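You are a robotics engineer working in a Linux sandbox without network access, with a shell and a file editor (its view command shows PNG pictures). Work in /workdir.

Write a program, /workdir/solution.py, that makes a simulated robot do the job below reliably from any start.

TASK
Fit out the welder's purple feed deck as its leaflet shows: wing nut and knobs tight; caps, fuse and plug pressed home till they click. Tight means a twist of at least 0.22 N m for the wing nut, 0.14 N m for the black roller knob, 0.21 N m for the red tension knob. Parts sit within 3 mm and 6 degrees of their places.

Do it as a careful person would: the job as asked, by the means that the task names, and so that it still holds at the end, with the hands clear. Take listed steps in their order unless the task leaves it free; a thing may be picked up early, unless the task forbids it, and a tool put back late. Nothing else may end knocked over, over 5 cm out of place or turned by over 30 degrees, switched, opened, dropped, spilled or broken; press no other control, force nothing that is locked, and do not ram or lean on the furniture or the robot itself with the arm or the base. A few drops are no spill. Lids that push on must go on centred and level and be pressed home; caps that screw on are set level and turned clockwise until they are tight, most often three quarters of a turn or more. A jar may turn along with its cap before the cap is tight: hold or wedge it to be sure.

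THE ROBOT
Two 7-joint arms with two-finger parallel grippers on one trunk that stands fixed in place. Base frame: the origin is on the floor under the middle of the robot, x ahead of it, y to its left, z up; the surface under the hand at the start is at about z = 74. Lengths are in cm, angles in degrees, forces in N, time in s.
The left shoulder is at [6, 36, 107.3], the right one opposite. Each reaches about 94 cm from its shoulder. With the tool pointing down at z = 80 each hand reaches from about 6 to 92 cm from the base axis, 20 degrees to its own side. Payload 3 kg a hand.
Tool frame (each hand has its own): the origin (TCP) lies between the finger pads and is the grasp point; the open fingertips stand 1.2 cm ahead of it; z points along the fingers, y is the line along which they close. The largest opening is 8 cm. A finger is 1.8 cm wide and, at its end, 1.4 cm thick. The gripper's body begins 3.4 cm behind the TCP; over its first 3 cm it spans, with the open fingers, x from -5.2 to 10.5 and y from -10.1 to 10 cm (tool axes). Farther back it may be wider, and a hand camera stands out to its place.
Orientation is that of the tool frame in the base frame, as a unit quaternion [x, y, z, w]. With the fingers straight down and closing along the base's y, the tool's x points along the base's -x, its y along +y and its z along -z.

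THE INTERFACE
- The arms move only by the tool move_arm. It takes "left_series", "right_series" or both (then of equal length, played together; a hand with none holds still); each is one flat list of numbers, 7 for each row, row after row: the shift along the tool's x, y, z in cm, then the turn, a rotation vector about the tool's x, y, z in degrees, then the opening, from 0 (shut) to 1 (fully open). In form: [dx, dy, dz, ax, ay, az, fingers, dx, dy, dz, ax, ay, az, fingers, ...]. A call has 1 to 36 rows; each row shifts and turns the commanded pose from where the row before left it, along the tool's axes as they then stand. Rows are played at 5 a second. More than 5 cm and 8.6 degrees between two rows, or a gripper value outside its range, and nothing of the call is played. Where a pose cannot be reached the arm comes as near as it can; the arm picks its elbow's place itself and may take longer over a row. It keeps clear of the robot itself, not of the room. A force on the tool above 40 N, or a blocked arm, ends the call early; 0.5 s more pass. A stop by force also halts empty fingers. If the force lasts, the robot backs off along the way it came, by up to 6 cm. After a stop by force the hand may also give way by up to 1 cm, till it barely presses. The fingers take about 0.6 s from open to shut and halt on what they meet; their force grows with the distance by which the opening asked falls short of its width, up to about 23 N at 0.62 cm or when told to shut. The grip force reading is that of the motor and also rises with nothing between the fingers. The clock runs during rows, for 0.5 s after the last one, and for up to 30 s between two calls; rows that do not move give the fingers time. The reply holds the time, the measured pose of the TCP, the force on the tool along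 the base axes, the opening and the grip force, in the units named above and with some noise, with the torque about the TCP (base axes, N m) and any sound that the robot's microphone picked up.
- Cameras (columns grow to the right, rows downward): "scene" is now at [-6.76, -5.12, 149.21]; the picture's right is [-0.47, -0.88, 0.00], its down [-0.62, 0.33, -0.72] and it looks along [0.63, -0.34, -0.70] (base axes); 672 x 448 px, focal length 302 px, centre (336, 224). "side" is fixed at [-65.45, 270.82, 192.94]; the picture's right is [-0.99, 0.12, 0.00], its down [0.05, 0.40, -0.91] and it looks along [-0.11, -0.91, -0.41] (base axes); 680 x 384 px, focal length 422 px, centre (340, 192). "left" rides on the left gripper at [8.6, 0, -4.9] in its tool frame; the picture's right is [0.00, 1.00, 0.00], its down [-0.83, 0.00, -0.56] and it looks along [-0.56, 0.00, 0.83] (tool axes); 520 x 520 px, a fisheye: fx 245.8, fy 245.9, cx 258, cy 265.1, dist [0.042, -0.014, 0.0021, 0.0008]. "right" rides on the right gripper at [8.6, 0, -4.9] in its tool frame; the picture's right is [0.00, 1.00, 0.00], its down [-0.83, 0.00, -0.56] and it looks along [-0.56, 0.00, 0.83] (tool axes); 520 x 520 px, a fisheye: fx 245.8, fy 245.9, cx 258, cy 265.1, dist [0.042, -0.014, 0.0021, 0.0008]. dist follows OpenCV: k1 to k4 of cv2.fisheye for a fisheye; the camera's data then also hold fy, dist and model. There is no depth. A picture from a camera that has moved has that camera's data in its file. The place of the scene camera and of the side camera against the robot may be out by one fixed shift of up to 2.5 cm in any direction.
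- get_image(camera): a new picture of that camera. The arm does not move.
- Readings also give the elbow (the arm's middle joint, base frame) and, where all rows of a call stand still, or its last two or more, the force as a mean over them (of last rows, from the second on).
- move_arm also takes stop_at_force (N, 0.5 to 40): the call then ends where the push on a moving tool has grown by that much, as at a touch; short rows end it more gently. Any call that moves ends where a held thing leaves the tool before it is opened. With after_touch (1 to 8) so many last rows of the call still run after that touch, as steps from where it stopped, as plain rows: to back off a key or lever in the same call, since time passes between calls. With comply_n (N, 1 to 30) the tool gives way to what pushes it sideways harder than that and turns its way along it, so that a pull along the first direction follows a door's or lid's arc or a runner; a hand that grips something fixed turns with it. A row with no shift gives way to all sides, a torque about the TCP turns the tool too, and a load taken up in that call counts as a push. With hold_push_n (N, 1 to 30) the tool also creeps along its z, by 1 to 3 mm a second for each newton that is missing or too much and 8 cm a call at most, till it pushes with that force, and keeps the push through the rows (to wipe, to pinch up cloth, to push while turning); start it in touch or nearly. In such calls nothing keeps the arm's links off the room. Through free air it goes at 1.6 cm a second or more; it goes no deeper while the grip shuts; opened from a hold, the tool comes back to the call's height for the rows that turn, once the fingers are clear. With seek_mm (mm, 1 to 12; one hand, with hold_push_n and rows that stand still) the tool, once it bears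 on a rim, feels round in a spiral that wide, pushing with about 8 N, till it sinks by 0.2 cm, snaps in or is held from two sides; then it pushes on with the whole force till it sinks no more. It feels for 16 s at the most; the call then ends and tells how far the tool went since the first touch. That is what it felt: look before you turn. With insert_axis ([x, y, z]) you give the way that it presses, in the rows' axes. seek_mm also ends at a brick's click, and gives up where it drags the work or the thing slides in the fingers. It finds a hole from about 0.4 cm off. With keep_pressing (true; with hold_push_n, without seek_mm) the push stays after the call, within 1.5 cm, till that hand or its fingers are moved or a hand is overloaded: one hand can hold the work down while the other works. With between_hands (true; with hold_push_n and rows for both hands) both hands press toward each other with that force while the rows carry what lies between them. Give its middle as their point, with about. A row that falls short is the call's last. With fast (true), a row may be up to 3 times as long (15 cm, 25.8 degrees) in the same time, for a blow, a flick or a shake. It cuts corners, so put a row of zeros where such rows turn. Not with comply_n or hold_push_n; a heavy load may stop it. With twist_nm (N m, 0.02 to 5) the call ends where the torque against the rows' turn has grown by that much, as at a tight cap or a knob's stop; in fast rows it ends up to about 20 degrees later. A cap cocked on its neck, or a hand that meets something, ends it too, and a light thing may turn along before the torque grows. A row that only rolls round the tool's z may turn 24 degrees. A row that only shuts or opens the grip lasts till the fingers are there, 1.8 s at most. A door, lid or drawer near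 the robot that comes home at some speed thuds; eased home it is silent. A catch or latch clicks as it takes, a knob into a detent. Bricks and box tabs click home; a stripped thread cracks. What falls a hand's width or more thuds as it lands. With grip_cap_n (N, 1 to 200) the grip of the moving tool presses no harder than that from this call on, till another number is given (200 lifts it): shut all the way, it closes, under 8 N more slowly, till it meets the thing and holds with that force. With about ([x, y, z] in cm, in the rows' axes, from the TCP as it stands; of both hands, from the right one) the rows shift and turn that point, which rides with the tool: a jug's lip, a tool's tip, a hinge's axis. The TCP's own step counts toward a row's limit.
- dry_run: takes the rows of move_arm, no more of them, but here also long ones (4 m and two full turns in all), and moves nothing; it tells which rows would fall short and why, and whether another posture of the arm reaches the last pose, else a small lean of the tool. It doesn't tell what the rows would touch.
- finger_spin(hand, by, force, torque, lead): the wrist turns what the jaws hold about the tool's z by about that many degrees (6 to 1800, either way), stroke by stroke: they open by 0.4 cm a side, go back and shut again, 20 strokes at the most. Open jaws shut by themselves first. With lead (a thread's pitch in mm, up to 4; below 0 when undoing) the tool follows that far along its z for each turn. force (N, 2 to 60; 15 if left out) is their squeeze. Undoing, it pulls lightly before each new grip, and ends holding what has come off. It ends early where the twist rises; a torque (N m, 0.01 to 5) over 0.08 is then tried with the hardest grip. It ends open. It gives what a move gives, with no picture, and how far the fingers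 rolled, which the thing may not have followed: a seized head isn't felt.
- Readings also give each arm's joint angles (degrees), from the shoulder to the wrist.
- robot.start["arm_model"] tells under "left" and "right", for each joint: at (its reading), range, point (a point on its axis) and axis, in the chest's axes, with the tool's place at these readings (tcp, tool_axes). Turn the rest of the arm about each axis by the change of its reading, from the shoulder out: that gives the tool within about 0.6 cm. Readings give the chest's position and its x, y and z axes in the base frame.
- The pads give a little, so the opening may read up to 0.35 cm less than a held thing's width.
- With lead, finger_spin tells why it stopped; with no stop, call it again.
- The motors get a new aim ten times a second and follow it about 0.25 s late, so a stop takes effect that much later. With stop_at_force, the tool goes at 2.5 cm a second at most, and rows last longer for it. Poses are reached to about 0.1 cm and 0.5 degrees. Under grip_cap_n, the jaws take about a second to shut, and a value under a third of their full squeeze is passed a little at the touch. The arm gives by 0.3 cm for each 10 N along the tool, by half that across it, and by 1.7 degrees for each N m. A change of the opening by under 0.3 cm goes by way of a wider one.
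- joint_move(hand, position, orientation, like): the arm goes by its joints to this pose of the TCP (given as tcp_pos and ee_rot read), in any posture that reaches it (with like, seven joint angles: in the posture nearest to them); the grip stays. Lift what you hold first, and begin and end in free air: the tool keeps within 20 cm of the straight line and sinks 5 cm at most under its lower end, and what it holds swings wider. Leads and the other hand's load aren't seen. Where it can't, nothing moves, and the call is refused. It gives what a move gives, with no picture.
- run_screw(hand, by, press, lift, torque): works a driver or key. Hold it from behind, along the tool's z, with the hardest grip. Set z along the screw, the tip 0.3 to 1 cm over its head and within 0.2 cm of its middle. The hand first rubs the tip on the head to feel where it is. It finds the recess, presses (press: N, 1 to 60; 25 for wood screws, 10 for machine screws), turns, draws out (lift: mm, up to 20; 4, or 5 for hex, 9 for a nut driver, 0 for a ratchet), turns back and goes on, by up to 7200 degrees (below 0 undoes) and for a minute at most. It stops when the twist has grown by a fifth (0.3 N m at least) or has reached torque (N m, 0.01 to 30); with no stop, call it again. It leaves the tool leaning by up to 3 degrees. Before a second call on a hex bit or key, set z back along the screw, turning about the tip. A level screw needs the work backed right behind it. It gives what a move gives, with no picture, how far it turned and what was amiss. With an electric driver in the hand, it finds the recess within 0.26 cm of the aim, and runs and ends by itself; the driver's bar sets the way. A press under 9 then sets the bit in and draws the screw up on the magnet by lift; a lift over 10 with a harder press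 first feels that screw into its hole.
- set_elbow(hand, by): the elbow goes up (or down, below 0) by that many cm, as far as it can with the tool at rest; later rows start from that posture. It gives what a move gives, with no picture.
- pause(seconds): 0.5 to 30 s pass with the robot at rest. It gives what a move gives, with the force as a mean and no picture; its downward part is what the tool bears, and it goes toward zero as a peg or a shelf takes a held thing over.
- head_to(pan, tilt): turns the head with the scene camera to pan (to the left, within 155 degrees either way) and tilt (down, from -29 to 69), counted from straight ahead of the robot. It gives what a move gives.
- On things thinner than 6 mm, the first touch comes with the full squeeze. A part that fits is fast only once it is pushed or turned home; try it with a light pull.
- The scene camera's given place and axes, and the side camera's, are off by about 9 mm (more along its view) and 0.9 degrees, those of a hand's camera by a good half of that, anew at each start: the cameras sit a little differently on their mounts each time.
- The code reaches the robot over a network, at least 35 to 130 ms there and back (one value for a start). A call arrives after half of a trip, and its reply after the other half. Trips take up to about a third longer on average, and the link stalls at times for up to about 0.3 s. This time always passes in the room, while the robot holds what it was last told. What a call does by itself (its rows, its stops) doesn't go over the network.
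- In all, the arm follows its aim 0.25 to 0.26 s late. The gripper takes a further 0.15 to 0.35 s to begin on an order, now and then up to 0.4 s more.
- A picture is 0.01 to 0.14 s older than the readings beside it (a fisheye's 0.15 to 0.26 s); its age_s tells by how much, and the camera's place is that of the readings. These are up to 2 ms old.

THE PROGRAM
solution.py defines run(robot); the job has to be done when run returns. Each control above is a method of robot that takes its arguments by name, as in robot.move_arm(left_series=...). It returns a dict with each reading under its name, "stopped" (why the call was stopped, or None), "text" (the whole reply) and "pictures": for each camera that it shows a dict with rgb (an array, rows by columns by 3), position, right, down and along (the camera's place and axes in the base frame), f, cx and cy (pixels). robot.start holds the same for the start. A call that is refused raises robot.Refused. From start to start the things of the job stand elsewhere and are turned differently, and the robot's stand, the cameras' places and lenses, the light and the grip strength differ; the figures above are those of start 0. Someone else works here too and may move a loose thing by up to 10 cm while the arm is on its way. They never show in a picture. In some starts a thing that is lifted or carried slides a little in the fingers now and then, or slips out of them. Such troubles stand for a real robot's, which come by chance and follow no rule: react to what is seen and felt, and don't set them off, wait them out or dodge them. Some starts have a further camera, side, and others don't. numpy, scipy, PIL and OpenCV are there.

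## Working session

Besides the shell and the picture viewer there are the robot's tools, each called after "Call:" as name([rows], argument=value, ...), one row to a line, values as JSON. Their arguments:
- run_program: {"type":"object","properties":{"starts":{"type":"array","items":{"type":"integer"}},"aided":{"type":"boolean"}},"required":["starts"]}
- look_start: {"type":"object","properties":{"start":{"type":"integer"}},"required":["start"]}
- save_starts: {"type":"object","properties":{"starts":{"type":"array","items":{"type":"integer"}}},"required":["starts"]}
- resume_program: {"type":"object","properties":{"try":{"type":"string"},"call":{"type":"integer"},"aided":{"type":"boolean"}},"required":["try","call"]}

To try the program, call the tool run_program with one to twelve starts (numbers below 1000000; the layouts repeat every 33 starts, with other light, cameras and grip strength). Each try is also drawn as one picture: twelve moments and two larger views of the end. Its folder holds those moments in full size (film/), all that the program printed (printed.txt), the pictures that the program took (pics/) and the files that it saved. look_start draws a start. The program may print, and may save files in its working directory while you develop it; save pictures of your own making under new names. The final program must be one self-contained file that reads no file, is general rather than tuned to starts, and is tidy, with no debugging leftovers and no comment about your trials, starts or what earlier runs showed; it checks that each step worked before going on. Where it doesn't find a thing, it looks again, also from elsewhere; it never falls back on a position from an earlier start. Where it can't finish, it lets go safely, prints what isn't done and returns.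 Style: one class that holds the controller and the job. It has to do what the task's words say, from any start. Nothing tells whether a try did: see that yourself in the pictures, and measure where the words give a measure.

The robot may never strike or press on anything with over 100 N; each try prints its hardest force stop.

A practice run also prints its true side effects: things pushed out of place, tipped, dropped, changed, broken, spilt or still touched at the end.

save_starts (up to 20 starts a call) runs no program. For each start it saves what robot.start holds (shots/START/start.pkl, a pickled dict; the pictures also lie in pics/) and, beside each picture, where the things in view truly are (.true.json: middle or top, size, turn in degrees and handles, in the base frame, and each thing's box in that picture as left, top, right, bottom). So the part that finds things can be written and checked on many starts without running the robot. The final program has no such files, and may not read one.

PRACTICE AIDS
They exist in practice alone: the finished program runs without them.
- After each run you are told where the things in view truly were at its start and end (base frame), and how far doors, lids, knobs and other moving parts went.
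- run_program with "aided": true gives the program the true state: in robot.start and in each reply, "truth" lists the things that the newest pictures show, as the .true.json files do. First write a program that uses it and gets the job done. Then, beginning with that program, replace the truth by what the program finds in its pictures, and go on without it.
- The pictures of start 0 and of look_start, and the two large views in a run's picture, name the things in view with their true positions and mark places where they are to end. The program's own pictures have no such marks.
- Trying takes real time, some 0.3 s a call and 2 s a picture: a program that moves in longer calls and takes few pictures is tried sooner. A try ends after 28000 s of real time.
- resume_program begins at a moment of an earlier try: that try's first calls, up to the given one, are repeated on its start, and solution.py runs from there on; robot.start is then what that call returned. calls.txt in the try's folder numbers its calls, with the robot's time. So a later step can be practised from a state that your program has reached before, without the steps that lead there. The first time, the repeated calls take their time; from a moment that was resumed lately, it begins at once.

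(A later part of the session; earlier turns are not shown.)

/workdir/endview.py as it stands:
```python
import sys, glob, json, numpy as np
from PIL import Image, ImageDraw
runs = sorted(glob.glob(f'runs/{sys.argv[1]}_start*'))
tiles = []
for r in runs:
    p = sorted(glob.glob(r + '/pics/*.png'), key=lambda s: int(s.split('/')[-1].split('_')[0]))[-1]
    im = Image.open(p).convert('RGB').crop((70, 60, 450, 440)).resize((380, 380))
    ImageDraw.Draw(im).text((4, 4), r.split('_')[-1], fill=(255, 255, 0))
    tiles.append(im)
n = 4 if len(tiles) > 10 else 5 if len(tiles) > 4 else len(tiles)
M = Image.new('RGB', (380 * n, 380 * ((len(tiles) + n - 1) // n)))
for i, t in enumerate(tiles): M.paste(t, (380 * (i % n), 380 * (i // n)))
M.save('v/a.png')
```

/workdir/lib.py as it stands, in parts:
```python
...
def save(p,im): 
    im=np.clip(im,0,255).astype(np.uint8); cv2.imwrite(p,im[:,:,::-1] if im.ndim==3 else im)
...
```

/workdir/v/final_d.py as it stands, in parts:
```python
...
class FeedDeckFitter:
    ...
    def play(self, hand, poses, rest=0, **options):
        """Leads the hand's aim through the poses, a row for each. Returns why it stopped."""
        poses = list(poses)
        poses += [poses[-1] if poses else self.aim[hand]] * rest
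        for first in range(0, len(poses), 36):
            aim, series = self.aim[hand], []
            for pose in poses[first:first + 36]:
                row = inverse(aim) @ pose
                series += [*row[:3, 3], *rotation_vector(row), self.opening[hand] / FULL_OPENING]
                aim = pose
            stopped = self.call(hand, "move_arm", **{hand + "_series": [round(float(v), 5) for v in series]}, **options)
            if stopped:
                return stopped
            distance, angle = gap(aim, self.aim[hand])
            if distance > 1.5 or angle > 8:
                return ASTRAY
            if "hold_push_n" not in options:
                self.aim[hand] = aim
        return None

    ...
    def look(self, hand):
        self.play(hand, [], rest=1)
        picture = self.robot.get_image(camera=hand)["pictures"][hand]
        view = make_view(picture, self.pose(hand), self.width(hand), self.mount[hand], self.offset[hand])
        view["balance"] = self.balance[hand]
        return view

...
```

Call:
run_program(starts=[183,184,158,159,160,161,162,163,164,165,166,168])

```text
start 183: the program ran to its end; ended at 435 s after 248 calls; force stops 0; side effects: none; picture: runs/058_start183/film.png
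truly, at the start (base frame, cm): brake washer middle [53.2, -1.5, 75.5], turned -90.0 degrees; blue wire spool middle [59.3, -5.5, 79.5], turned -90.0 degrees; spool washer middle [52.8, -7.4, 75.5], turned -87.0 degrees; spool collar middle [73.3, -17.8, 74.7], turned -56.0 degrees; drive roller middle [43.7, -42.7, 74.6], turned 137.0 degrees; inlet guide middle [92.5, -55.2, 75.6], turned 11.0 degrees; outlet guide middle [55.2, -55.0, 75.6], turned 78.0 degrees; pressure arm middle [74.2, -34.9, 75.3], turned 85.0 degrees; idler bearing middle [60.8, -61.7, 74.4], turned -122.0 degrees; wing nut middle [70.6, -11.4, 75.2], turned -85.0 degrees; black roller knob middle [38.7, -52.3, 74.9], turned -15.0 degrees; yellow bearing cap middle [62.1, -56.6, 74.6], turned 141.0 degrees; green pivot cap middle [65.3, -49.1, 74.6], turned 175.0 degrees; red tension knob middle [69.5, -64.6, 75.3], turned 67.0 degrees; orange fuse middle [59.5, -50.8, 75.3], turned -153.0 degrees; polarity plug middle [40.9, -57.9, 75.8], turned 18.0 degrees
truly, at the end (base frame, cm): brake washer middle [60.0, -22.9, 86.0], turned 144.0 degrees; blue wire spool middle [59.3, -5.5, 79.5], turned -90.0 degrees; spool washer middle [52.8, -7.4, 75.5], turned -87.0 degrees; spool collar middle [73.3, -17.8, 74.7], turned -56.0 degrees; drive roller middle [43.7, -42.7, 74.6], turned 137.0 degrees; inlet guide middle [92.5, -55.2, 75.6], turned 11.0 degrees; outlet guide middle [55.2, -55.0, 75.6], turned 78.0 degrees; pressure arm middle [74.2, -34.9, 75.3], turned 85.0 degrees; idler bearing middle [60.8, -61.7, 74.4], turned -122.0 degrees; wing nut middle [70.6, -11.4, 75.2], turned -85.0 degrees; black roller knob middle [38.7, -52.3, 74.9], turned -15.0 degrees; yellow bearing cap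 middle [62.1, -56.6, 74.6], turned 141.0 degrees; green pivot cap middle [65.3, -49.1, 74.6], turned 175.0 degrees; red tension knob middle [69.5, -64.6, 75.3], turned 67.0 degrees; orange fuse middle [59.5, -50.8, 75.3], turned -153.0 degrees; polarity plug middle [40.9, -57.9, 75.8], turned 18.0 degrees
Trying again: the brake washer is not on its seat.
Giving up: the brake washer is not to be found. Not done: brake washer, spool, spool washer, collar, wing nut, drive roller, black knob, inlet guide, outlet guide, pressure arm, idler bearing, green cap, yellow cap, red knob, fuse, plug.

start 184: the program ran to its end; ended at 1389 s after 892 calls; force stops 0; side effects: none; picture: runs/058_start184/film.png
truly, at the start (base frame, cm): brake washer middle [63.2, 13.5, 75.5], turned -90.0 degrees; blue wire spool middle [69.3, 9.5, 79.5], turned -90.0 degrees; spool washer middle [63.7, 5.6, 75.5], turned -90.0 degrees; spool collar middle [81.8, 3.6, 74.7], turned -167.0 degrees; drive roller middle [82.3, -20.3, 74.6], turned -63.0 degrees; inlet guide middle [55.8, -49.4, 75.6], turned -159.0 degrees; outlet guide middle [56.3, -15.9, 75.6], turned 60.0 degrees; pressure arm middle [70.3, -41.2, 75.3], turned -108.0 degrees; idler bearing middle [52.9, -25.1, 74.4], turned -114.0 degrees; wing nut middle [80.7, 10.1, 75.2], turned 164.0 degrees; black roller knob middle [80.5, -36.7, 74.9], turned 91.0 degrees; yellow bearing cap middle [56.6, -35.8, 74.6], turned -44.0 degrees; green pivot cap middle [84.4, -32.3, 74.6], turned -93.0 degrees; red tension knob middle [82.6, -26.8, 75.3], turned 149.0 degrees; orange fuse middle [88.3, -47.6, 75.3], turned -105.0 degrees; polarity plug middle [61.4, -36.6, 75.8], turned 140.0 degrees
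truly, at the end (base frame, cm): blue wire spool middle [70.2, -7.7, 82.4], turned 2.0 degrees; spool washer middle [70.2, -7.8, 84.8], turned -84.0 degrees; spool collar middle [70.2, -7.8, 85.7], turned -167.0 degrees; drive roller middle [68.5, -23.5, 80.6], turned -91.0 degrees; inlet guide middle [70.0, -19.6, 79.6], turned -90.0 degrees; outlet guide middle [70.0, -27.4, 79.6], turned 90.0 degrees; pressure arm middle [72.0, -23.5, 80.5], turned -90.0 degrees; idler bearing middle [71.3, -23.4, 80.6], turned -104.0 degrees; wing nut middle [70.2, -7.8, 87.6], turned -36.0 degrees; black roller knob middle [68.5, -23.5, 82.1], turned -153.0 degrees; yellow bearing cap middle [71.3, -23.5, 81.7], turned -32.0 degrees; green pivot cap middle [72.5, -18.5, 80.9], turned -51.0 degrees; red tension knob middle [72.5, -28.5, 81.5], turned -100.0 degrees; orange fuse middle [63.3, -19.8, 79.3], turned 90.0 degrees; polarity plug middle [63.3, -26.4, 80.0], turned -90.0 degrees; stop pin middle [62.7, 36.0, 76.9], turned -90.0 degrees
Trying again: the black knob is not where it was.
All parts are fitted.

start 158: the program ran to its end; ended at 1473 s after 919 calls; force stops 1, the hardest at 40 N; side effects: none; picture: runs/058_start158/film.png
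truly, at the start (base frame, cm): brake washer middle [52.8, 8.2, 75.5], turned -87.0 degrees; blue wire spool middle [59.3, 4.5, 79.5], turned -90.0 degrees; spool washer middle [53.2, 1.0, 75.5], turned -90.0 degrees; spool collar middle [75.0, 2.2, 74.7], turned -65.0 degrees; drive roller middle [38.5, -20.2, 74.6], turned -9.0 degrees; inlet guide middle [61.2, -55.0, 75.6], turned 65.0 degrees; outlet guide middle [72.1, -38.0, 75.6], turned -6.0 degrees; pressure arm middle [56.6, -43.3, 75.3], turned -51.0 degrees; idler bearing middle [46.7, -22.8, 74.4], turned -137.0 degrees; wing nut middle [74.5, -16.9, 75.2], turned -175.0 degrees; black roller knob middle [88.7, -45.9, 74.9], turned -170.0 degrees; green pivot cap middle [77.1, -45.8, 74.6], turned -85.0 degrees; red tension knob middle [36.2, -32.3, 75.3], turned -69.0 degrees; orange fuse middle [68.5, -51.1, 75.3], turned 49.0 degrees; polarity plug middle [45.3, -35.1, 75.8], turned -88.0 degrees; stop pin middle [52.7, 20.6, 76.9], turned -90.0 degrees
truly, at the end (base frame, cm): blue wire spool middle [60.2, -12.8, 82.4], turned 1.0 degrees; spool washer middle [60.2, -12.8, 84.8], turned -136.0 degrees; spool collar middle [60.2, -12.8, 85.7], turned -50.0 degrees; drive roller middle [58.4, -28.6, 80.6], turned 0.0 degrees; inlet guide middle [60.0, -24.6, 79.6], turned -90.0 degrees; outlet guide middle [59.9, -32.5, 79.6], turned 90.0 degrees; pressure arm middle [61.9, -28.5, 80.5], turned -90.0 degrees; wing nut middle [60.2, -12.8, 87.6], turned -21.0 degrees; black roller knob middle [58.4, -28.5, 82.1], turned -111.0 degrees; green pivot cap middle [62.5, -23.5, 80.9], turned -40.0 degrees; red tension knob middle [62.4, -33.5, 81.5], turned 31.0 degrees; orange fuse middle [53.2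, -24.8, 79.3], turned -91.0 degrees; polarity plug middle [53.2, -31.4, 80.0], turned 90.0 degrees; stop pin middle [52.7, 31.0, 76.9], turned -90.0 degrees; stop pin middle [52.7, 25.8, 76.9], turned -90.0 degrees; stop pin middle [57.9, 31.0, 76.9], turned -90.0 degrees
All parts are fitted.

start 159: the program ran to its end; ended at 1392 s after 874 calls; force stops 0; side effects: none; picture: runs/058_start159/film.png
truly, at the start (base frame, cm): brake washer middle [53.2, 8.5, 75.5], turned -90.0 degrees; blue wire spool middle [59.3, 4.5, 79.5], turned -90.0 degrees; spool washer middle [53.0, 1.9, 75.5], turned -84.0 degrees; spool collar middle [71.3, -2.4, 74.7], turned -122.0 degrees; drive roller middle [73.6, -18.0, 74.6], turned 3.0 degrees; inlet guide middle [44.3, -21.3, 75.6], turned -104.0 degrees; outlet guide middle [41.6, -49.4, 75.6], turned 35.0 degrees; pressure arm middle [58.1, -44.4, 75.3], turned -72.0 degrees; idler bearing middle [73.4, -28.5, 74.4], turned -171.0 degrees; wing nut middle [68.2, 9.1, 75.2], turned -88.0 degrees; black roller knob middle [92.2, -47.5, 74.9], turned -57.0 degrees; yellow bearing cap middle [42.0, -34.4, 74.6], turned 123.0 degrees; green pivot cap middle [64.7, -52.2, 74.6], turned 20.0 degrees; red tension knob middle [73.1, -39.5, 75.3], turned -174.0 degrees; orange fuse middle [36.4, -32.4, 75.3], turned -25.0 degrees; polarity plug middle [84.3, -53.5, 75.8], turned -30.0 degrees
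truly, at the end (base frame, cm): blue wire spool middle [60.2, -12.8, 82.4], turned 2.0 degrees; spool washer middle [60.2, -12.8, 84.8], turned -9.0 degrees; spool collar middle [60.2, -12.8, 85.7], turned -107.0 degrees; drive roller middle [58.5, -28.5, 80.6], turned 0.0 degrees; inlet guide middle [60.0, -24.6, 79.6], turned -90.0 degrees; outlet guide middle [60.0, -32.4, 79.6], turned 90.0 degrees; pressure arm middle [62.0, -28.5, 80.5], turned -90.0 degrees; wing nut middle [60.2, -12.8, 87.6], turned 169.0 degrees; black roller knob middle [58.5, -28.5, 82.1], turned 34.0 degrees; green pivot cap middle [62.5, -23.5, 80.9], turned 120.0 degrees; red tension knob middle [62.5, -33.5, 81.5], turned -65.0 degrees; orange fuse middle [53.3, -24.8, 79.3], turned 90.0 degrees; polarity plug middle [53.3, -31.4, 80.0], turned 90.0 degrees; stop pin middle [52.7, 31.0, 76.9], turned -90.0 degrees; stop pin middle [52.7, 25.8, 76.9], turned -90.0 degrees; stop pin middle [57.9, 31.0, 76.9], turned -90.0 degrees
All parts are fitted.

start 160: the program ran to its end; ended at 1320 s after 813 calls; force stops 0; side effects: none; picture: runs/058_start160/film.png
truly, at the start (base frame, cm): brake washer middle [58.2, 13.5, 75.5], turned -90.0 degrees; blue wire spool middle [64.3, 9.5, 79.5], turned -90.0 degrees; spool washer middle [57.9, 7.7, 75.5], turned -84.0 degrees; spool collar middle [50.9, 4.0, 74.7], turned -27.0 degrees; drive roller middle [77.4, -26.7, 74.6], turned 98.0 degrees; inlet guide middle [51.6, -38.0, 75.6], turned 162.0 degrees; outlet guide middle [51.4, -33.0, 75.6], turned 99.0 degrees; pressure arm middle [66.3, -45.7, 75.3], turned -100.0 degrees; idler bearing middle [51.9, -28.0, 74.4], turned 42.0 degrees; wing nut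 middle [81.6, -8.8, 75.2], turned -42.0 degrees; black roller knob middle [60.0, -34.9, 74.9], turned -119.0 degrees; yellow bearing cap middle [80.5, -19.0, 74.6], turned -19.0 degrees; green pivot cap middle [79.2, -49.3, 74.6], turned -100.0 degrees; red tension knob middle [79.3, -34.2, 75.3], turned -72.0 degrees; orange fuse middle [54.9, -45.0, 75.3], turned -167.0 degrees; polarity plug middle [79.1, -41.7, 75.8], turned -164.0 degrees
truly, at the end (base frame, cm): blue wire spool middle [65.2, -7.8, 82.4], turned 1.0 degrees; spool washer middle [65.2, -7.8, 84.8], turned -12.0 degrees; spool collar middle [65.2, -7.8, 85.7], turned -12.0 degrees; drive roller middle [63.5, -23.5, 80.6], turned 90.0 degrees; inlet guide middle [65.0, -19.6, 79.6], turned 90.0 degrees; outlet guide middle [65.0, -27.4, 79.6], turned -91.0 degrees; pressure arm middle [67.0, -23.5, 80.5], turned -90.0 degrees; idler bearing middle [66.3, -23.5, 80.6], turned 42.0 degrees; wing nut middle [65.2, -7.8, 87.6], turned 170.0 degrees; black roller knob middle [63.5, -23.5, 82.1], turned -65.0 degrees; green pivot cap middle [67.5, -18.5, 81.0], turned -146.0 degrees; red tension knob middle [67.5, -28.5, 81.5], turned 34.0 degrees; orange fuse middle [58.3, -19.8, 79.3], turned -90.0 degrees; polarity plug middle [58.3, -26.4, 80.0], turned -90.0 degrees; stop pin middle [57.7, 36.0, 76.9], turned -90.0 degrees; stop pin middle [57.7, 30.8, 76.9], turned -90.0 degrees
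All parts are fitted.

start 161: the program ran to its end; ended at 1483 s after 925 calls; force stops 0; side effects: none; picture: runs/058_start161/film.png
truly, at the start (base frame, cm): brake washer middle [63.2, 13.5, 75.5], turned -90.0 degrees; blue wire spool middle [69.3, 9.5, 79.5], turned -90.0 degrees; spool washer middle [63.2, 6.0, 75.5], turned -90.0 degrees; spool collar middle [50.6, -1.9, 74.7], turned 57.0 degrees; drive roller middle [82.8, -24.7, 74.6], turned 38.0 degrees; inlet guide middle [77.9, -37.9, 75.6], turned -60.0 degrees; outlet guide middle [80.4, -43.9, 75.6], turned 77.0 degrees; pressure arm middle [49.0, -37.5, 75.3], turned 85.0 degrees; idler bearing middle [83.3, -7.5, 74.4], turned -179.0 degrees; wing nut middle [82.8, 0.3, 75.2], turned 41.0 degrees; black roller knob middle [76.6, -51.9, 74.9], turned 41.0 degrees; green pivot cap middle [68.5, -45.0, 74.6], turned 174.0 degrees; red tension knob middle [58.2, -36.1, 75.3], turned -31.0 degrees; orange fuse middle [71.1, -49.6, 75.3], turned -74.0 degrees; polarity plug middle [74.9, -42.9, 75.8], turned -40.0 degrees; stop pin middle [62.7, 25.6, 76.9], turned -90.0 degrees
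truly, at the end (base frame, cm): blue wire spool middle [70.2, -7.8, 82.4], turned 5.0 degrees; spool washer middle [70.2, -7.7, 84.8], turned -13.0 degrees; spool collar middle [70.1, -7.8, 85.7], turned 90.0 degrees; drive roller middle [68.5, -23.5, 80.6], turned 90.0 degrees; inlet guide middle [70.0, -19.6, 79.6], turned 90.0 degrees; outlet guide middle [69.9, -27.4, 79.6], turned 90.0 degrees; pressure arm middle [71.9, -23.5, 80.5], turned -90.0 degrees; idler bearing middle [71.3, -23.5, 80.6], turned -14.0 degrees; wing nut middle [70.2, -7.8, 87.6], turned -16.0 degrees; black roller knob middle [68.4, -23.5, 82.1], turned -109.0 degrees; green pivot cap middle [72.5, -18.5, 81.0], turned -97.0 degrees; red tension knob middle [72.4, -28.5, 81.5], turned 79.0 degrees; orange fuse middle [63.2, -19.8, 79.3], turned 91.0 degrees; polarity plug middle [63.2, -26.3, 80.0], turned 90.0 degrees; stop pin middle [62.7, 36.0, 76.9], turned -90.0 degrees; stop pin middle [62.7, 30.8, 76.9], turned -90.0 degrees
Trying again: the collar is not where it was.
All parts are fitted.

start 162: the program ran to its end; ended at 1524 s after 990 calls; force stops 0; side effects: none; picture: runs/058_start162/film.png
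truly, at the start (base frame, cm): brake washer middle [58.2, 3.5, 75.5], turned -90.0 degrees; blue wire spool middle [64.3, -0.5, 79.5], turned -90.0 degrees; spool washer middle [58.2, -4.0, 75.5], turned -90.0 degrees; spool collar middle [69.6, -4.1, 74.7], turned -170.0 degrees; drive roller middle [46.2, -19.9, 74.6], turned -154.0 degrees; inlet guide middle [68.8, -61.1, 75.6], turned 11.0 degrees; outlet guide middle [75.5, -61.2, 75.6], turned -171.0 degrees; pressure arm middle [75.1, -51.0, 75.3], turned -82.0 degrees; idler bearing middle [55.9, -44.8, 74.4], turned -30.0 degrees; wing nut middle [84.3, -3.4, 75.2], turned 20.0 degrees; black roller knob middle [80.1, -30.8, 74.9], turned 61.0 degrees; yellow bearing cap middle [65.5, -55.9, 74.6], turned 24.0 degrees; green pivot cap middle [52.0, -49.1, 74.6], turned -165.0 degrees; red tension knob middle [41.5, -32.1, 75.3], turned 125.0 degrees; orange fuse middle [78.7, -15.3, 75.3], turned 65.0 degrees; polarity plug middle [47.7, -40.2, 75.8], turned 160.0 degrees
truly, at the end (base frame, cm): blue wire spool middle [65.2, -17.7, 82.4], turned 2.0 degrees; spool washer middle [65.2, -17.8, 84.8], turned -16.0 degrees; spool collar middle [65.2, -17.8, 85.7], turned -171.0 degrees; drive roller middle [63.5, -33.5, 80.6], turned -180.0 degrees; inlet guide middle [65.0, -29.6, 79.6], turned 90.0 degrees; outlet guide middle [65.0, -37.4, 79.6], turned -90.0 degrees; pressure arm middle [67.0, -33.5, 80.5], turned -90.0 degrees; idler bearing middle [66.3, -33.5, 80.6], turned 135.0 degrees; wing nut middle [65.2, -17.8, 87.6], turned 156.0 degrees; black roller knob middle [63.5, -33.5, 82.1], turned 169.0 degrees; yellow bearing cap middle [66.3, -33.5, 81.7], turned 99.0 degrees; green pivot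 cap middle [67.5, -28.5, 81.0], turned -119.0 degrees; red tension knob middle [67.5, -38.5, 81.5], turned -130.0 degrees; orange fuse middle [58.3, -29.8, 79.3], turned 90.0 degrees; polarity plug middle [58.3, -36.4, 80.0], turned -90.0 degrees; stop pin middle [57.7, 26.0, 76.9], turned -90.0 degrees
Trying again: the black knob is not where it was.
All parts are fitted.

start 163: the program ran to its end; ended at 1520 s after 883 calls; force stops 0; side effects: none; picture: runs/058_start163/film.png
truly, at the start (base frame, cm): brake washer middle [58.2, 8.5, 75.5], turned -90.0 degrees; blue wire spool middle [64.3, 4.5, 79.5], turned -90.0 degrees; spool washer middle [58.2, 1.0, 75.5], turned -90.0 degrees; spool collar middle [50.9, -22.4, 74.7], turned 66.0 degrees; drive roller middle [72.0, -40.9, 74.6], turned -157.0 degrees; inlet guide middle [42.6, -25.1, 75.6], turned -161.0 degrees; outlet guide middle [81.0, -48.3, 75.6], turned 176.0 degrees; pressure arm middle [58.8, -46.7, 75.3], turned 145.0 degrees; idler bearing middle [48.9, -58.3, 74.4], turned 12.0 degrees; wing nut middle [44.6, -14.7, 75.2], turned -91.0 degrees; black roller knob middle [78.1, -40.9, 74.9], turned 124.0 degrees; yellow bearing cap middle [50.7, -17.9, 74.6], turned -88.0 degrees; green pivot cap middle [77.6, -52.8, 74.6], turned 173.0 degrees; red tension knob middle [48.4, -49.9, 75.3], turned 121.0 degrees; orange fuse middle [66.5, -56.1, 75.3], turned -40.0 degrees; polarity plug middle [43.2, -42.4, 75.8], turned -39.0 degrees
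truly, at the end (base frame, cm): brake washer middle [65.2, -12.8, 80.0], turned 90.0 degrees; blue wire spool middle [65.2, -12.8, 82.4], turned 2.0 degrees; spool washer middle [65.2, -12.8, 84.8], turned -15.0 degrees; spool collar middle [65.2, -12.8, 85.7], turned 81.0 degrees; drive roller middle [63.5, -28.5, 80.6], turned -180.0 degrees; inlet guide middle [65.0, -24.6, 79.6], turned -90.0 degrees; outlet guide middle [65.0, -32.4, 79.6], turned -90.0 degrees; pressure arm middle [67.0, -28.5, 80.5], turned -90.0 degrees; idler bearing middle [66.3, -28.5, 80.6], turned 58.0 degrees; wing nut middle [65.2, -12.8, 87.6], turned -21.0 degrees; black roller knob middle [63.5, -28.5, 82.1], turned -131.0 degrees; yellow bearing cap middle [66.3, -28.5, 81.7], turned -73.0 degrees; green pivot cap middle [67.5, -23.5, 81.0], turned -67.0 degrees; red tension knob middle [67.5, -33.5, 81.5], turned -87.0 degrees; orange fuse middle [58.3, -24.8, 79.3], turned 90.0 degrees; polarity plug middle [58.3, -31.4, 80.0], turned 90.0 degrees
Trying again: the right hand finds no way to the idler bearing.
Trying again: no hand gets round the idler bearing.
All parts are fitted.

start 164: the program ran to its end; ended at 1380 s after 883 calls; force stops 0; side effects: none; picture: runs/058_start164/film.png
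truly, at the start (base frame, cm): brake washer middle [53.2, -1.5, 75.5], turned -90.0 degrees; blue wire spool middle [59.3, -5.5, 79.5], turned -90.0 degrees; spool washer middle [53.0, -9.2, 75.5], turned -97.0 degrees; spool collar middle [74.2, -18.0, 74.7], turned 114.0 degrees; drive roller middle [46.2, -19.1, 74.6], turned 116.0 degrees; inlet guide middle [52.2, -54.9, 75.6], turned 106.0 degrees; outlet guide middle [55.3, -60.4, 75.6], turned -2.0 degrees; pressure arm middle [73.6, -32.4, 75.3], turned 92.0 degrees; idler bearing middle [45.1, -32.1, 74.4], turned 101.0 degrees; wing nut middle [67.4, 1.7, 75.2], turned -151.0 degrees; black roller knob middle [71.8, -52.9, 74.9], turned 44.0 degrees; yellow bearing cap middle [65.1, -62.9, 74.6], turned 143.0 degrees; green pivot cap middle [85.5, -57.9, 74.6], turned -93.0 degrees; red tension knob middle [58.1, -55.5, 75.3], turned 129.0 degrees; orange fuse middle [40.1, -42.4, 75.3], turned 58.0 degrees; polarity plug middle [63.6, -54.7, 75.8], turned 64.0 degrees
truly, at the end (base frame, cm): blue wire spool middle [60.2, -22.8, 82.4], turned 1.0 degrees; spool washer middle [60.2, -22.8, 84.8], turned -143.0 degrees; spool collar middle [60.2, -22.8, 85.7], turned 144.0 degrees; drive roller middle [58.5, -38.5, 80.6], turned 90.0 degrees; inlet guide middle [60.0, -34.6, 79.6], turned -90.0 degrees; outlet guide middle [60.0, -42.4, 79.6], turned -90.0 degrees; pressure arm middle [62.0, -38.5, 80.5], turned -90.0 degrees; wing nut middle [60.2, -22.8, 87.6], turned -21.0 degrees; black roller knob middle [58.5, -38.5, 82.1], turned 149.0 degrees; green pivot cap middle [62.5, -33.5, 80.9], turned -41.0 degrees; red tension knob middle [62.5, -43.5, 81.5], turned -119.0 degrees; orange fuse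 middle [53.3, -34.8, 79.3], turned 90.0 degrees; polarity plug middle [53.3, -41.4, 80.0], turned 90.0 degrees; stop pin middle [52.7, 21.0, 76.9], turned -90.0 degrees; stop pin middle [57.9, 21.0, 76.9], turned -90.0 degrees; feed deck middle [59.7, -31.0, 80.6], turned -90.0 degrees
Trying again: the drive roller is not where it was.
All parts are fitted.

start 165: the program ran to its end; ended at 1441 s after 939 calls; force stops 0; side effects: none; picture: runs/058_start165/film.png
truly, at the start (base frame, cm): brake washer middle [58.2, -1.5, 75.5], turned -90.0 degrees; blue wire spool middle [64.3, -5.5, 79.5], turned -90.0 degrees; spool washer middle [58.2, -9.0, 75.5], turned -90.0 degrees; spool collar middle [77.0, -16.7, 74.7], turned -9.0 degrees; drive roller middle [41.4, -62.4, 74.6], turned 101.0 degrees; inlet guide middle [48.0, -25.6, 75.6], turned 41.0 degrees; outlet guide middle [48.2, -55.0, 75.6], turned -150.0 degrees; pressure arm middle [68.2, -55.5, 75.3], turned -91.0 degrees; idler bearing middle [77.5, -47.8, 74.4], turned -38.0 degrees; wing nut middle [70.9, -8.1, 75.2], turned 57.0 degrees; black roller knob middle [50.9, -49.0, 74.9], turned -81.0 degrees; yellow bearing cap middle [63.1, -49.9, 74.6], turned -176.0 degrees; green pivot cap middle [74.6, -54.5, 74.6], turned -170.0 degrees; red tension knob middle [52.9, -62.6, 75.3], turned -44.0 degrees; orange fuse middle [77.8, -65.2, 75.3], turned -35.0 degrees; polarity plug middle [91.5, -54.1, 75.8], turned 25.0 degrees
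truly, at the end (base frame, cm): blue wire spool middle [65.2, -22.8, 82.4], turned -6.0 degrees; spool washer middle [65.2, -22.8, 84.8], turned -135.0 degrees; spool collar middle [65.2, -22.8, 85.7], turned 21.0 degrees; drive roller middle [63.5, -38.5, 80.6], turned -178.0 degrees; inlet guide middle [65.0, -34.6, 79.6], turned 90.0 degrees; outlet guide middle [65.0, -42.4, 79.6], turned -90.0 degrees; pressure arm middle [67.0, -38.5, 80.5], turned -90.0 degrees; idler bearing middle [66.3, -38.4, 80.6], turned -38.0 degrees; wing nut middle [65.2, -22.8, 87.6], turned 163.0 degrees; black roller knob middle [63.5, -38.5, 82.1], turned 31.0 degrees; yellow bearing cap middle [66.3, -38.5, 81.7], turned 124.0 degrees; green pivot cap middle [67.5, -33.5, 80.9], turned -124.0 degrees; red tension knob middle [67.5, -43.5, 81.5], turned 128.0 degrees; orange fuse middle [58.3, -34.8, 79.3], turned 90.0 degrees; polarity plug middle [58.3, -41.4, 80.0], turned 90.0 degrees; stop pin middle [57.7, 21.0, 76.9], turned -90.0 degrees
Trying again: the fuse slipped out of the fingers.
All parts are fitted.

start 166: the program ran to its end; ended at 1361 s after 866 calls; force stops 0; side effects: none; picture: runs/058_start166/film.png
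truly, at the start (base frame, cm): brake washer middle [58.2, 13.5, 75.5], turned -90.0 degrees; blue wire spool middle [64.3, 9.5, 79.5], turned -90.0 degrees; spool washer middle [58.2, 6.0, 75.5], turned -90.0 degrees; spool collar middle [50.6, -5.9, 74.7], turned -174.0 degrees; drive roller middle [47.5, -43.2, 74.6], turned -128.0 degrees; inlet guide middle [79.1, -35.4, 75.6], turned -81.0 degrees; outlet guide middle [61.8, -40.6, 75.6], turned -32.0 degrees; pressure arm middle [71.4, -39.7, 75.3], turned -90.0 degrees; idler bearing middle [64.3, -46.7, 74.4], turned -35.0 degrees; wing nut middle [42.8, 5.9, 75.2], turned 95.0 degrees; black roller knob middle [91.5, -38.5, 74.9], turned -127.0 degrees; yellow bearing cap middle [78.0, -28.3, 74.6], turned 47.0 degrees; green pivot cap middle [47.2, -24.1, 74.6], turned -40.0 degrees; red tension knob middle [54.3, -44.0, 75.3], turned 14.0 degrees; orange fuse middle [65.6, -51.3, 75.3], turned 4.0 degrees; polarity plug middle [77.2, -48.4, 75.8], turned 117.0 degrees
truly, at the end (base frame, cm): blue wire spool middle [65.2, -7.8, 82.4], turned 0.0 degrees; spool washer middle [65.2, -7.7, 84.8], turned -136.0 degrees; spool collar middle [65.2, -7.7, 85.7], turned -159.0 degrees; drive roller middle [63.5, -23.5, 80.6], turned -89.0 degrees; inlet guide middle [65.0, -19.6, 79.6], turned 90.0 degrees; outlet guide middle [65.0, -27.4, 79.6], turned 90.0 degrees; pressure arm middle [67.0, -23.4, 80.5], turned -90.0 degrees; idler bearing middle [66.3, -23.5, 80.6], turned 25.0 degrees; wing nut middle [65.2, -7.8, 87.6], turned -18.0 degrees; black roller knob middle [63.5, -23.5, 82.1], turned -53.0 degrees; green pivot cap middle [67.5, -18.5, 80.9], turned 5.0 degrees; red tension knob middle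 [67.5, -28.5, 81.5], turned 142.0 degrees; orange fuse middle [58.3, -19.8, 79.3], turned 90.0 degrees; polarity plug middle [58.3, -26.4, 80.0], turned -90.0 degrees; stop pin middle [57.7, 36.0, 76.9], turned -90.0 degrees; stop pin middle [57.7, 30.8, 76.9], turned -90.0 degrees
All parts are fitted.

start 168: the program ran to its end; ended at 1650 s after 970 calls; force stops 0; side effects: none; picture: runs/058_start168/film.png
truly, at the start (base frame, cm): brake washer middle [63.2, 8.5, 75.5], turned -90.0 degrees; blue wire spool middle [69.3, 4.5, 79.5], turned -90.0 degrees; spool washer middle [63.0, 2.4, 75.5], turned -89.0 degrees; spool collar middle [81.0, 5.7, 74.7], turned -126.0 degrees; drive roller middle [78.4, -48.7, 74.6], turned 37.0 degrees; inlet guide middle [53.4, -9.9, 75.6], turned 156.0 degrees; outlet guide middle [89.9, -50.0, 75.6], turned -49.0 degrees; pressure arm middle [66.9, -43.1, 75.3], turned -171.0 degrees; idler bearing middle [49.7, -30.5, 74.4], turned 52.0 degrees; wing nut middle [77.8, 0.6, 75.2], turned -6.0 degrees; black roller knob middle [82.3, -23.3, 74.9], turned -47.0 degrees; yellow bearing cap middle [50.0, -39.4, 74.6], turned 97.0 degrees; green pivot cap middle [81.0, -37.5, 74.6], turned 11.0 degrees; red tension knob middle [78.1, -55.3, 75.3], turned 146.0 degrees; orange fuse middle [57.9, -38.2, 75.3], turned 140.0 degrees; polarity plug middle [49.7, -49.9, 75.8], turned -170.0 degrees
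truly, at the end (base frame, cm): blue wire spool middle [70.2, -12.8, 82.4], turned 3.0 degrees; spool washer middle [70.2, -12.8, 84.8], turned -14.0 degrees; spool collar middle [70.2, -12.8, 85.7], turned -126.0 degrees; drive roller middle [68.5, -28.5, 80.6], turned 1.0 degrees; inlet guide middle [69.9, -24.6, 79.6], turned -90.0 degrees; outlet guide middle [69.9, -32.4, 79.6], turned 90.0 degrees; pressure arm middle [71.9, -28.5, 80.5], turned -90.0 degrees; idler bearing middle [71.3, -28.5, 80.6], turned 51.0 degrees; wing nut middle [70.2, -12.8, 87.6], turned 162.0 degrees; black roller knob middle [68.4, -28.5, 82.1], turned 46.0 degrees; yellow bearing cap middle [71.3, -28.5, 81.7], turned 113.0 degrees; green pivot cap middle [72.4, -23.5, 80.9], turned 57.0 degrees; red tension knob middle [72.4, -33.5, 81.5], turned -37.0 degrees; orange fuse middle [63.2, -24.8, 79.3], turned -90.0 degrees; polarity plug middle [63.2, -31.4, 80.0], turned -90.0 degrees; stop pin middle [62.7, 31.0, 76.9], turned -90.0 degrees
Trying again: the right camera's pictures do not fit the deck.
All parts are fitted.
```

```bash
cd /workdir; python3 endview.py 058 2>&1 | tail -3; ls runs/058_start183/pics | grep png | sort -n | tr '\n' ' '; sed -n '84,150p' runs/058_start183/calls.txt | tr '\n' ';' | sed 's/ s / /g;s/move_arm/m/g;s/get_image/IMG/g'; sed -n '/^DECK = /,/^CRADLE/p' src/30_shapes.py; grep -n '"brake washer": part' -A2 src/30_shapes.py
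```

```text
000_left.png 000_right.png 000_scene.png 000_side.png 002_right.png 004_left.png 009_right.png 013_right.png 017_right.png 020_right.png 024_right.png 029_right.png 033_right.png 036_right.png 040_right.png 045_right.png 048_right.png 056_left.png 060_left.png 064_left.png 067_left.png 072_left.png 076_left.png 082_left.png 093_right.png 099_right.png 105_right.png 121_right.png 132_right.png 135_right.png 138_right.png 142_right.png 145_right.png 149_right.png 155_right.png 158_right.png 164_right.png 167_right.png 171_right.png 176_right.png 182_right.png 186_right.png 193_left.png 196_left.png 201_right.png 205_right.png 208_right.png 213_right.png 222_left.png 226_left.png 231_right.png 234_right.png 238_left.png 241_left.png 248_right.png 254_right.png 257_right.png 263_right.png 266_right.png 270_right.png 276_right.png 279_right.png 282_right.png 84 171.3 m;85 172.1 m;86 172.2 IMG;87 173.2 m;88 174.6 m;89 175.4 m;90 176.3 m;91 177.1 m;92 177.9 m;93 178.9 m;94 179.8 m;95 180.6 m;96 181.5 m;97 183.8 m;98 184.6 m;99 185.6 m;100 186.5 m;101 186.6 IMG;102 187.5 m;103 189.0 m;104 189.8 m;105 190.7 m;106 193.6 m;107 195.0 m;108 196.8 m;109 197.7 m;110 197.8 IMG;111 199.9 m;112 200.7 m;113 200.8 IMG;114 203.6 m;115 204.4 m;116 204.5 IMG;117 207.8 m;118 208.6 m;119 208.7 IMG;120 211.5 m;121 212.3 m;122 212.4 IMG;123 216.8 m;124 217.8 m;125 218.7 m;126 218.8 IMG;127 223.3 m;128 228.1 joint_move;129 229.1 m;130 230.0 m;131 230.1 IMG;132 233.6 m;133 234.5 m;134 234.6 IMG;135 236.7 m;136 240.0 joint_move;137 243.4 m;138 244.3 m;139 244.4 IMG;140 246.4 m;141 247.3 m;142 247.4 IMG;143 251.0 m;144 251.8 m;145 251.9 IMG;146 253.7 m;147 257.2 joint_move;148 258.0 m;149 258.9 m;150 259.0 IMG;DECK = [
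    solid(rectangle(16.4, 28.4), 0, DECK_TOP, drawn="top", spacing=0.6),
    solid(rectangle(16.8, 28.8), 0, DECK_TOP - 0.3, drawn=""),
    solid(rectangle(8.2, 13.2, 0.5, -7.4), DECK_TOP, 5.2, spacing=0.35,
          holes=[rectangle(1.36, 2.06, *INLET), rectangle(1.36, 2.06, *OUTLET)]),
    solid(rectangle(3.0, 11.4, -6.4, -7.5), DECK_TOP, 5.4, spacing=0.35,
          holes=[rectangle(1.26, 1.66, *FUSE), circle(0.21, -6.4, -9.45), circle(0.21, -6.4, -11.35)]),
    solid(circle(1.5, *SPINDLE), DECK_TOP, 5.8, spacing=0.3),
    solid(circle(0.73, *SPINDLE), 5.8, 12.15, drawn="sides", spacing=0.3),
    solid(circle(0.4, *SPINDLE), 12.15, 13.15, drawn="top sides"),
    solid(circle(0.5, *PIVOT), 5.2, 7.0, drawn="top sides"),
    solid(circle(0.4, *STUD), 5.2, 6.9, drawn="top sides"),
    solid(circle(0.9, *SHAFT), 5.2, 5.95, drawn="top sides"),
    solid(rectangle(1.0, 1.0, *SHAFT), 5.95, 7.05, drawn="top sides"),
    solid(circle(0.28, *SHAFT), 7.05, 7.8, drawn="top sides"),
    *(solid(circle(0.27, x, y), DECK_TOP - 0.1, DECK_TOP + 0.02, drawn="top")
      for x in (-7.4, 7.4) for y in (-13.4, 0.0, 13.4))]

CRADLE = [
103:    "brake washer": part([ring(1.98, 0.4, 0.8)], (0.63, 0.08), 0, [grip(4.0, 0.4)], SPINDLE, 5.8, 12.15, two_sided=True),
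104-    "spool": part([solid(circle(4.2), 0.28, 4.12, drawn="sides"),
105-                   ring(4.95, 0.28, 0.85, spacing=0.3), ring(4.95, 4.4, 0.85, low=4.12, spacing=0.3),
```

View /workdir/v/a.png

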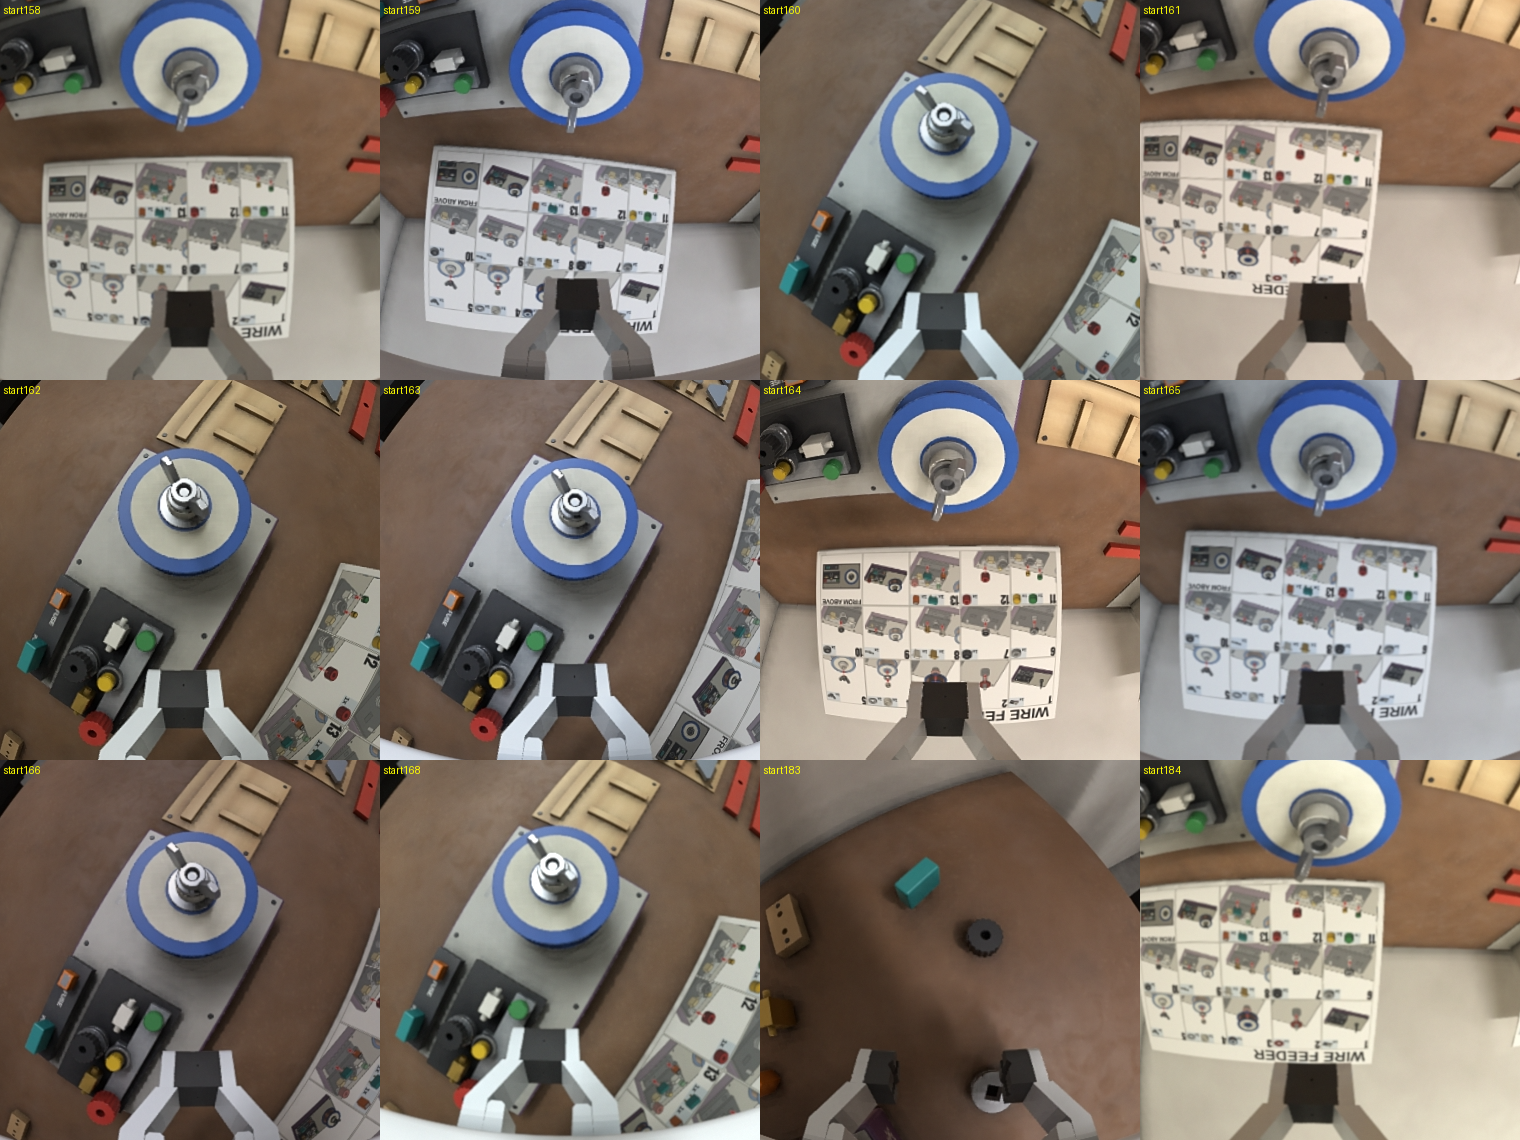

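```bash
cd /workdir; python3 - <<'E'
from PIL import Image
names=["105_right","121_right","132_right","135_right","138_right","142_right","145_right","149_right"]
im=Image.new("RGB",(400*4,400*2))
for i,n in enumerate(names):
    im.paste(Image.open(f"runs/058_start183/pics/{n}.png").crop((120,130,400,410)).resize((400,400),Image.LANCZOS),(400*(i%4),400*(i//4)))
im.save("v/a.png")
E
grep -h -E "brake washer|seating|down (True|False)| over " runs/040_start117/log.txt runs/034_start18/log.txt | grep -E "^\[(8|9|1[0-3])[0-9]?\]" | cut -c1-190 | head -24; for f in runs/0[45]*/log.txt; do grep -m1 "seating" $f | awk '{print $4}'; done | sort | uniq -c | sort -rn | head -4
```

```text
[81] 164.0 hold brake washer moved [ 0.   -0.02 -0.01] [-0. -0. -0.] share 0.41 true-held (array([-0.03, -0.  , -0.02]), 0)
[84] 174.8 seating 2.55 15.02
[86] 175.7 hold brake washer moved [ 0.01  0.01 -0.06] [-0.09  0.03 -0.02] share 0.65 true-held (array([ 0.05,  0.02, -0.01]), 0)
[96] 185.5 over () [-0.05 -0.04  6.73] | at [ 1.06  8.38 14.02] yaw 15.12 F [0.3 0.5 0.1] T [-0.02  0.01  0.03] w 3.74 31.00 None 
[98] 189.8 TROUBLE the brake washer slipped out of the fingers
[99] 191.2 CHECKPOINT lost brake washer99
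[109] 204.0 POST brake washer -0.05 0.85 (array([0.48, 8.18, 5.78]), 133.0, 0)
[111] 205.6 DONE brake washer -0.00 0.87 (array([-0.02, -0.02,  0.03]), 0)
[111] 205.6 CHECKPOINT brake washer
[125] 235.6 seating 3.90 -179.98
[135] 244.9 over () [0.02 0.   6.35] | at [ 0.45 11.94 14.7 ] yaw 179.84 F [-1.  -0.3 -5.7] T [ 0.19 -0.03 -0.05] w 4.41 31.10 None 
[136] 249.5 down False height 3.75 of 5.95 | at [ 0.39 11.97 12.12] yaw 179.84 F [ 0.2 -0.1 -4.5] T [ 0.19 -0.02 -0.01] w 4.41 30.80 None 
[88] 169.2 hold brake washer moved [0.05 0.03 0.04] [-0. -0. -0.] share 0.74 true-held (array([ 0.06, -0.05,  0.  ]), 1)
[91] 178.1 seating 2.55 15.11
[93] 178.9 hold brake washer moved [-0.04 -0.    0.07] [-0.   -0.58 -0.  ] share 0.76 true-held (array([-0.05, -0.05, -0.06]), 1)
[103] 188.4 over () [ 0.01 -0.02  6.73] | at [ 0.95  8.33 13.76] yaw 15.19 F [ 0.3 -0.5 -0.7] T [ 0.01 -0.03 -0.03] w 3.74 33.10 None 
[104] 195.6 down False height 2.46 of 6.35 | at [1.13 8.39 9.49] yaw 15.07 F [-1.4 -2.1 -0.3] T [-0.02  0.01  0.04] w 3.74 32.70 None 
[108] 200.2 DONE brake washer -0.01 0.82 (array([ 0.03, -0.04,  0.01]), 0)
[108] 200.2 CHECKPOINT brake washer
[122] 230.8 seating 3.90 -179.89
[132] 240.3 over () [-0.01 -0.03  6.28] | at [ 0.58 11.89 14.67] yaw -179.84 F [-0.2 -0.3 -4.6] T [ 0.19 -0.01  0.05] w 4.42 37.10 None 
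[133] 244.9 down False height 3.87 of 5.95 | at [ 0.56 11.8  12.27] yaw -179.84 F [ 0.2  0.  -5. ] T [ 0.22 -0.01 -0.03] w 4.42 37.00 None 
     27 2.80
     12 2.55
      6 3.90
      5 3.05
```

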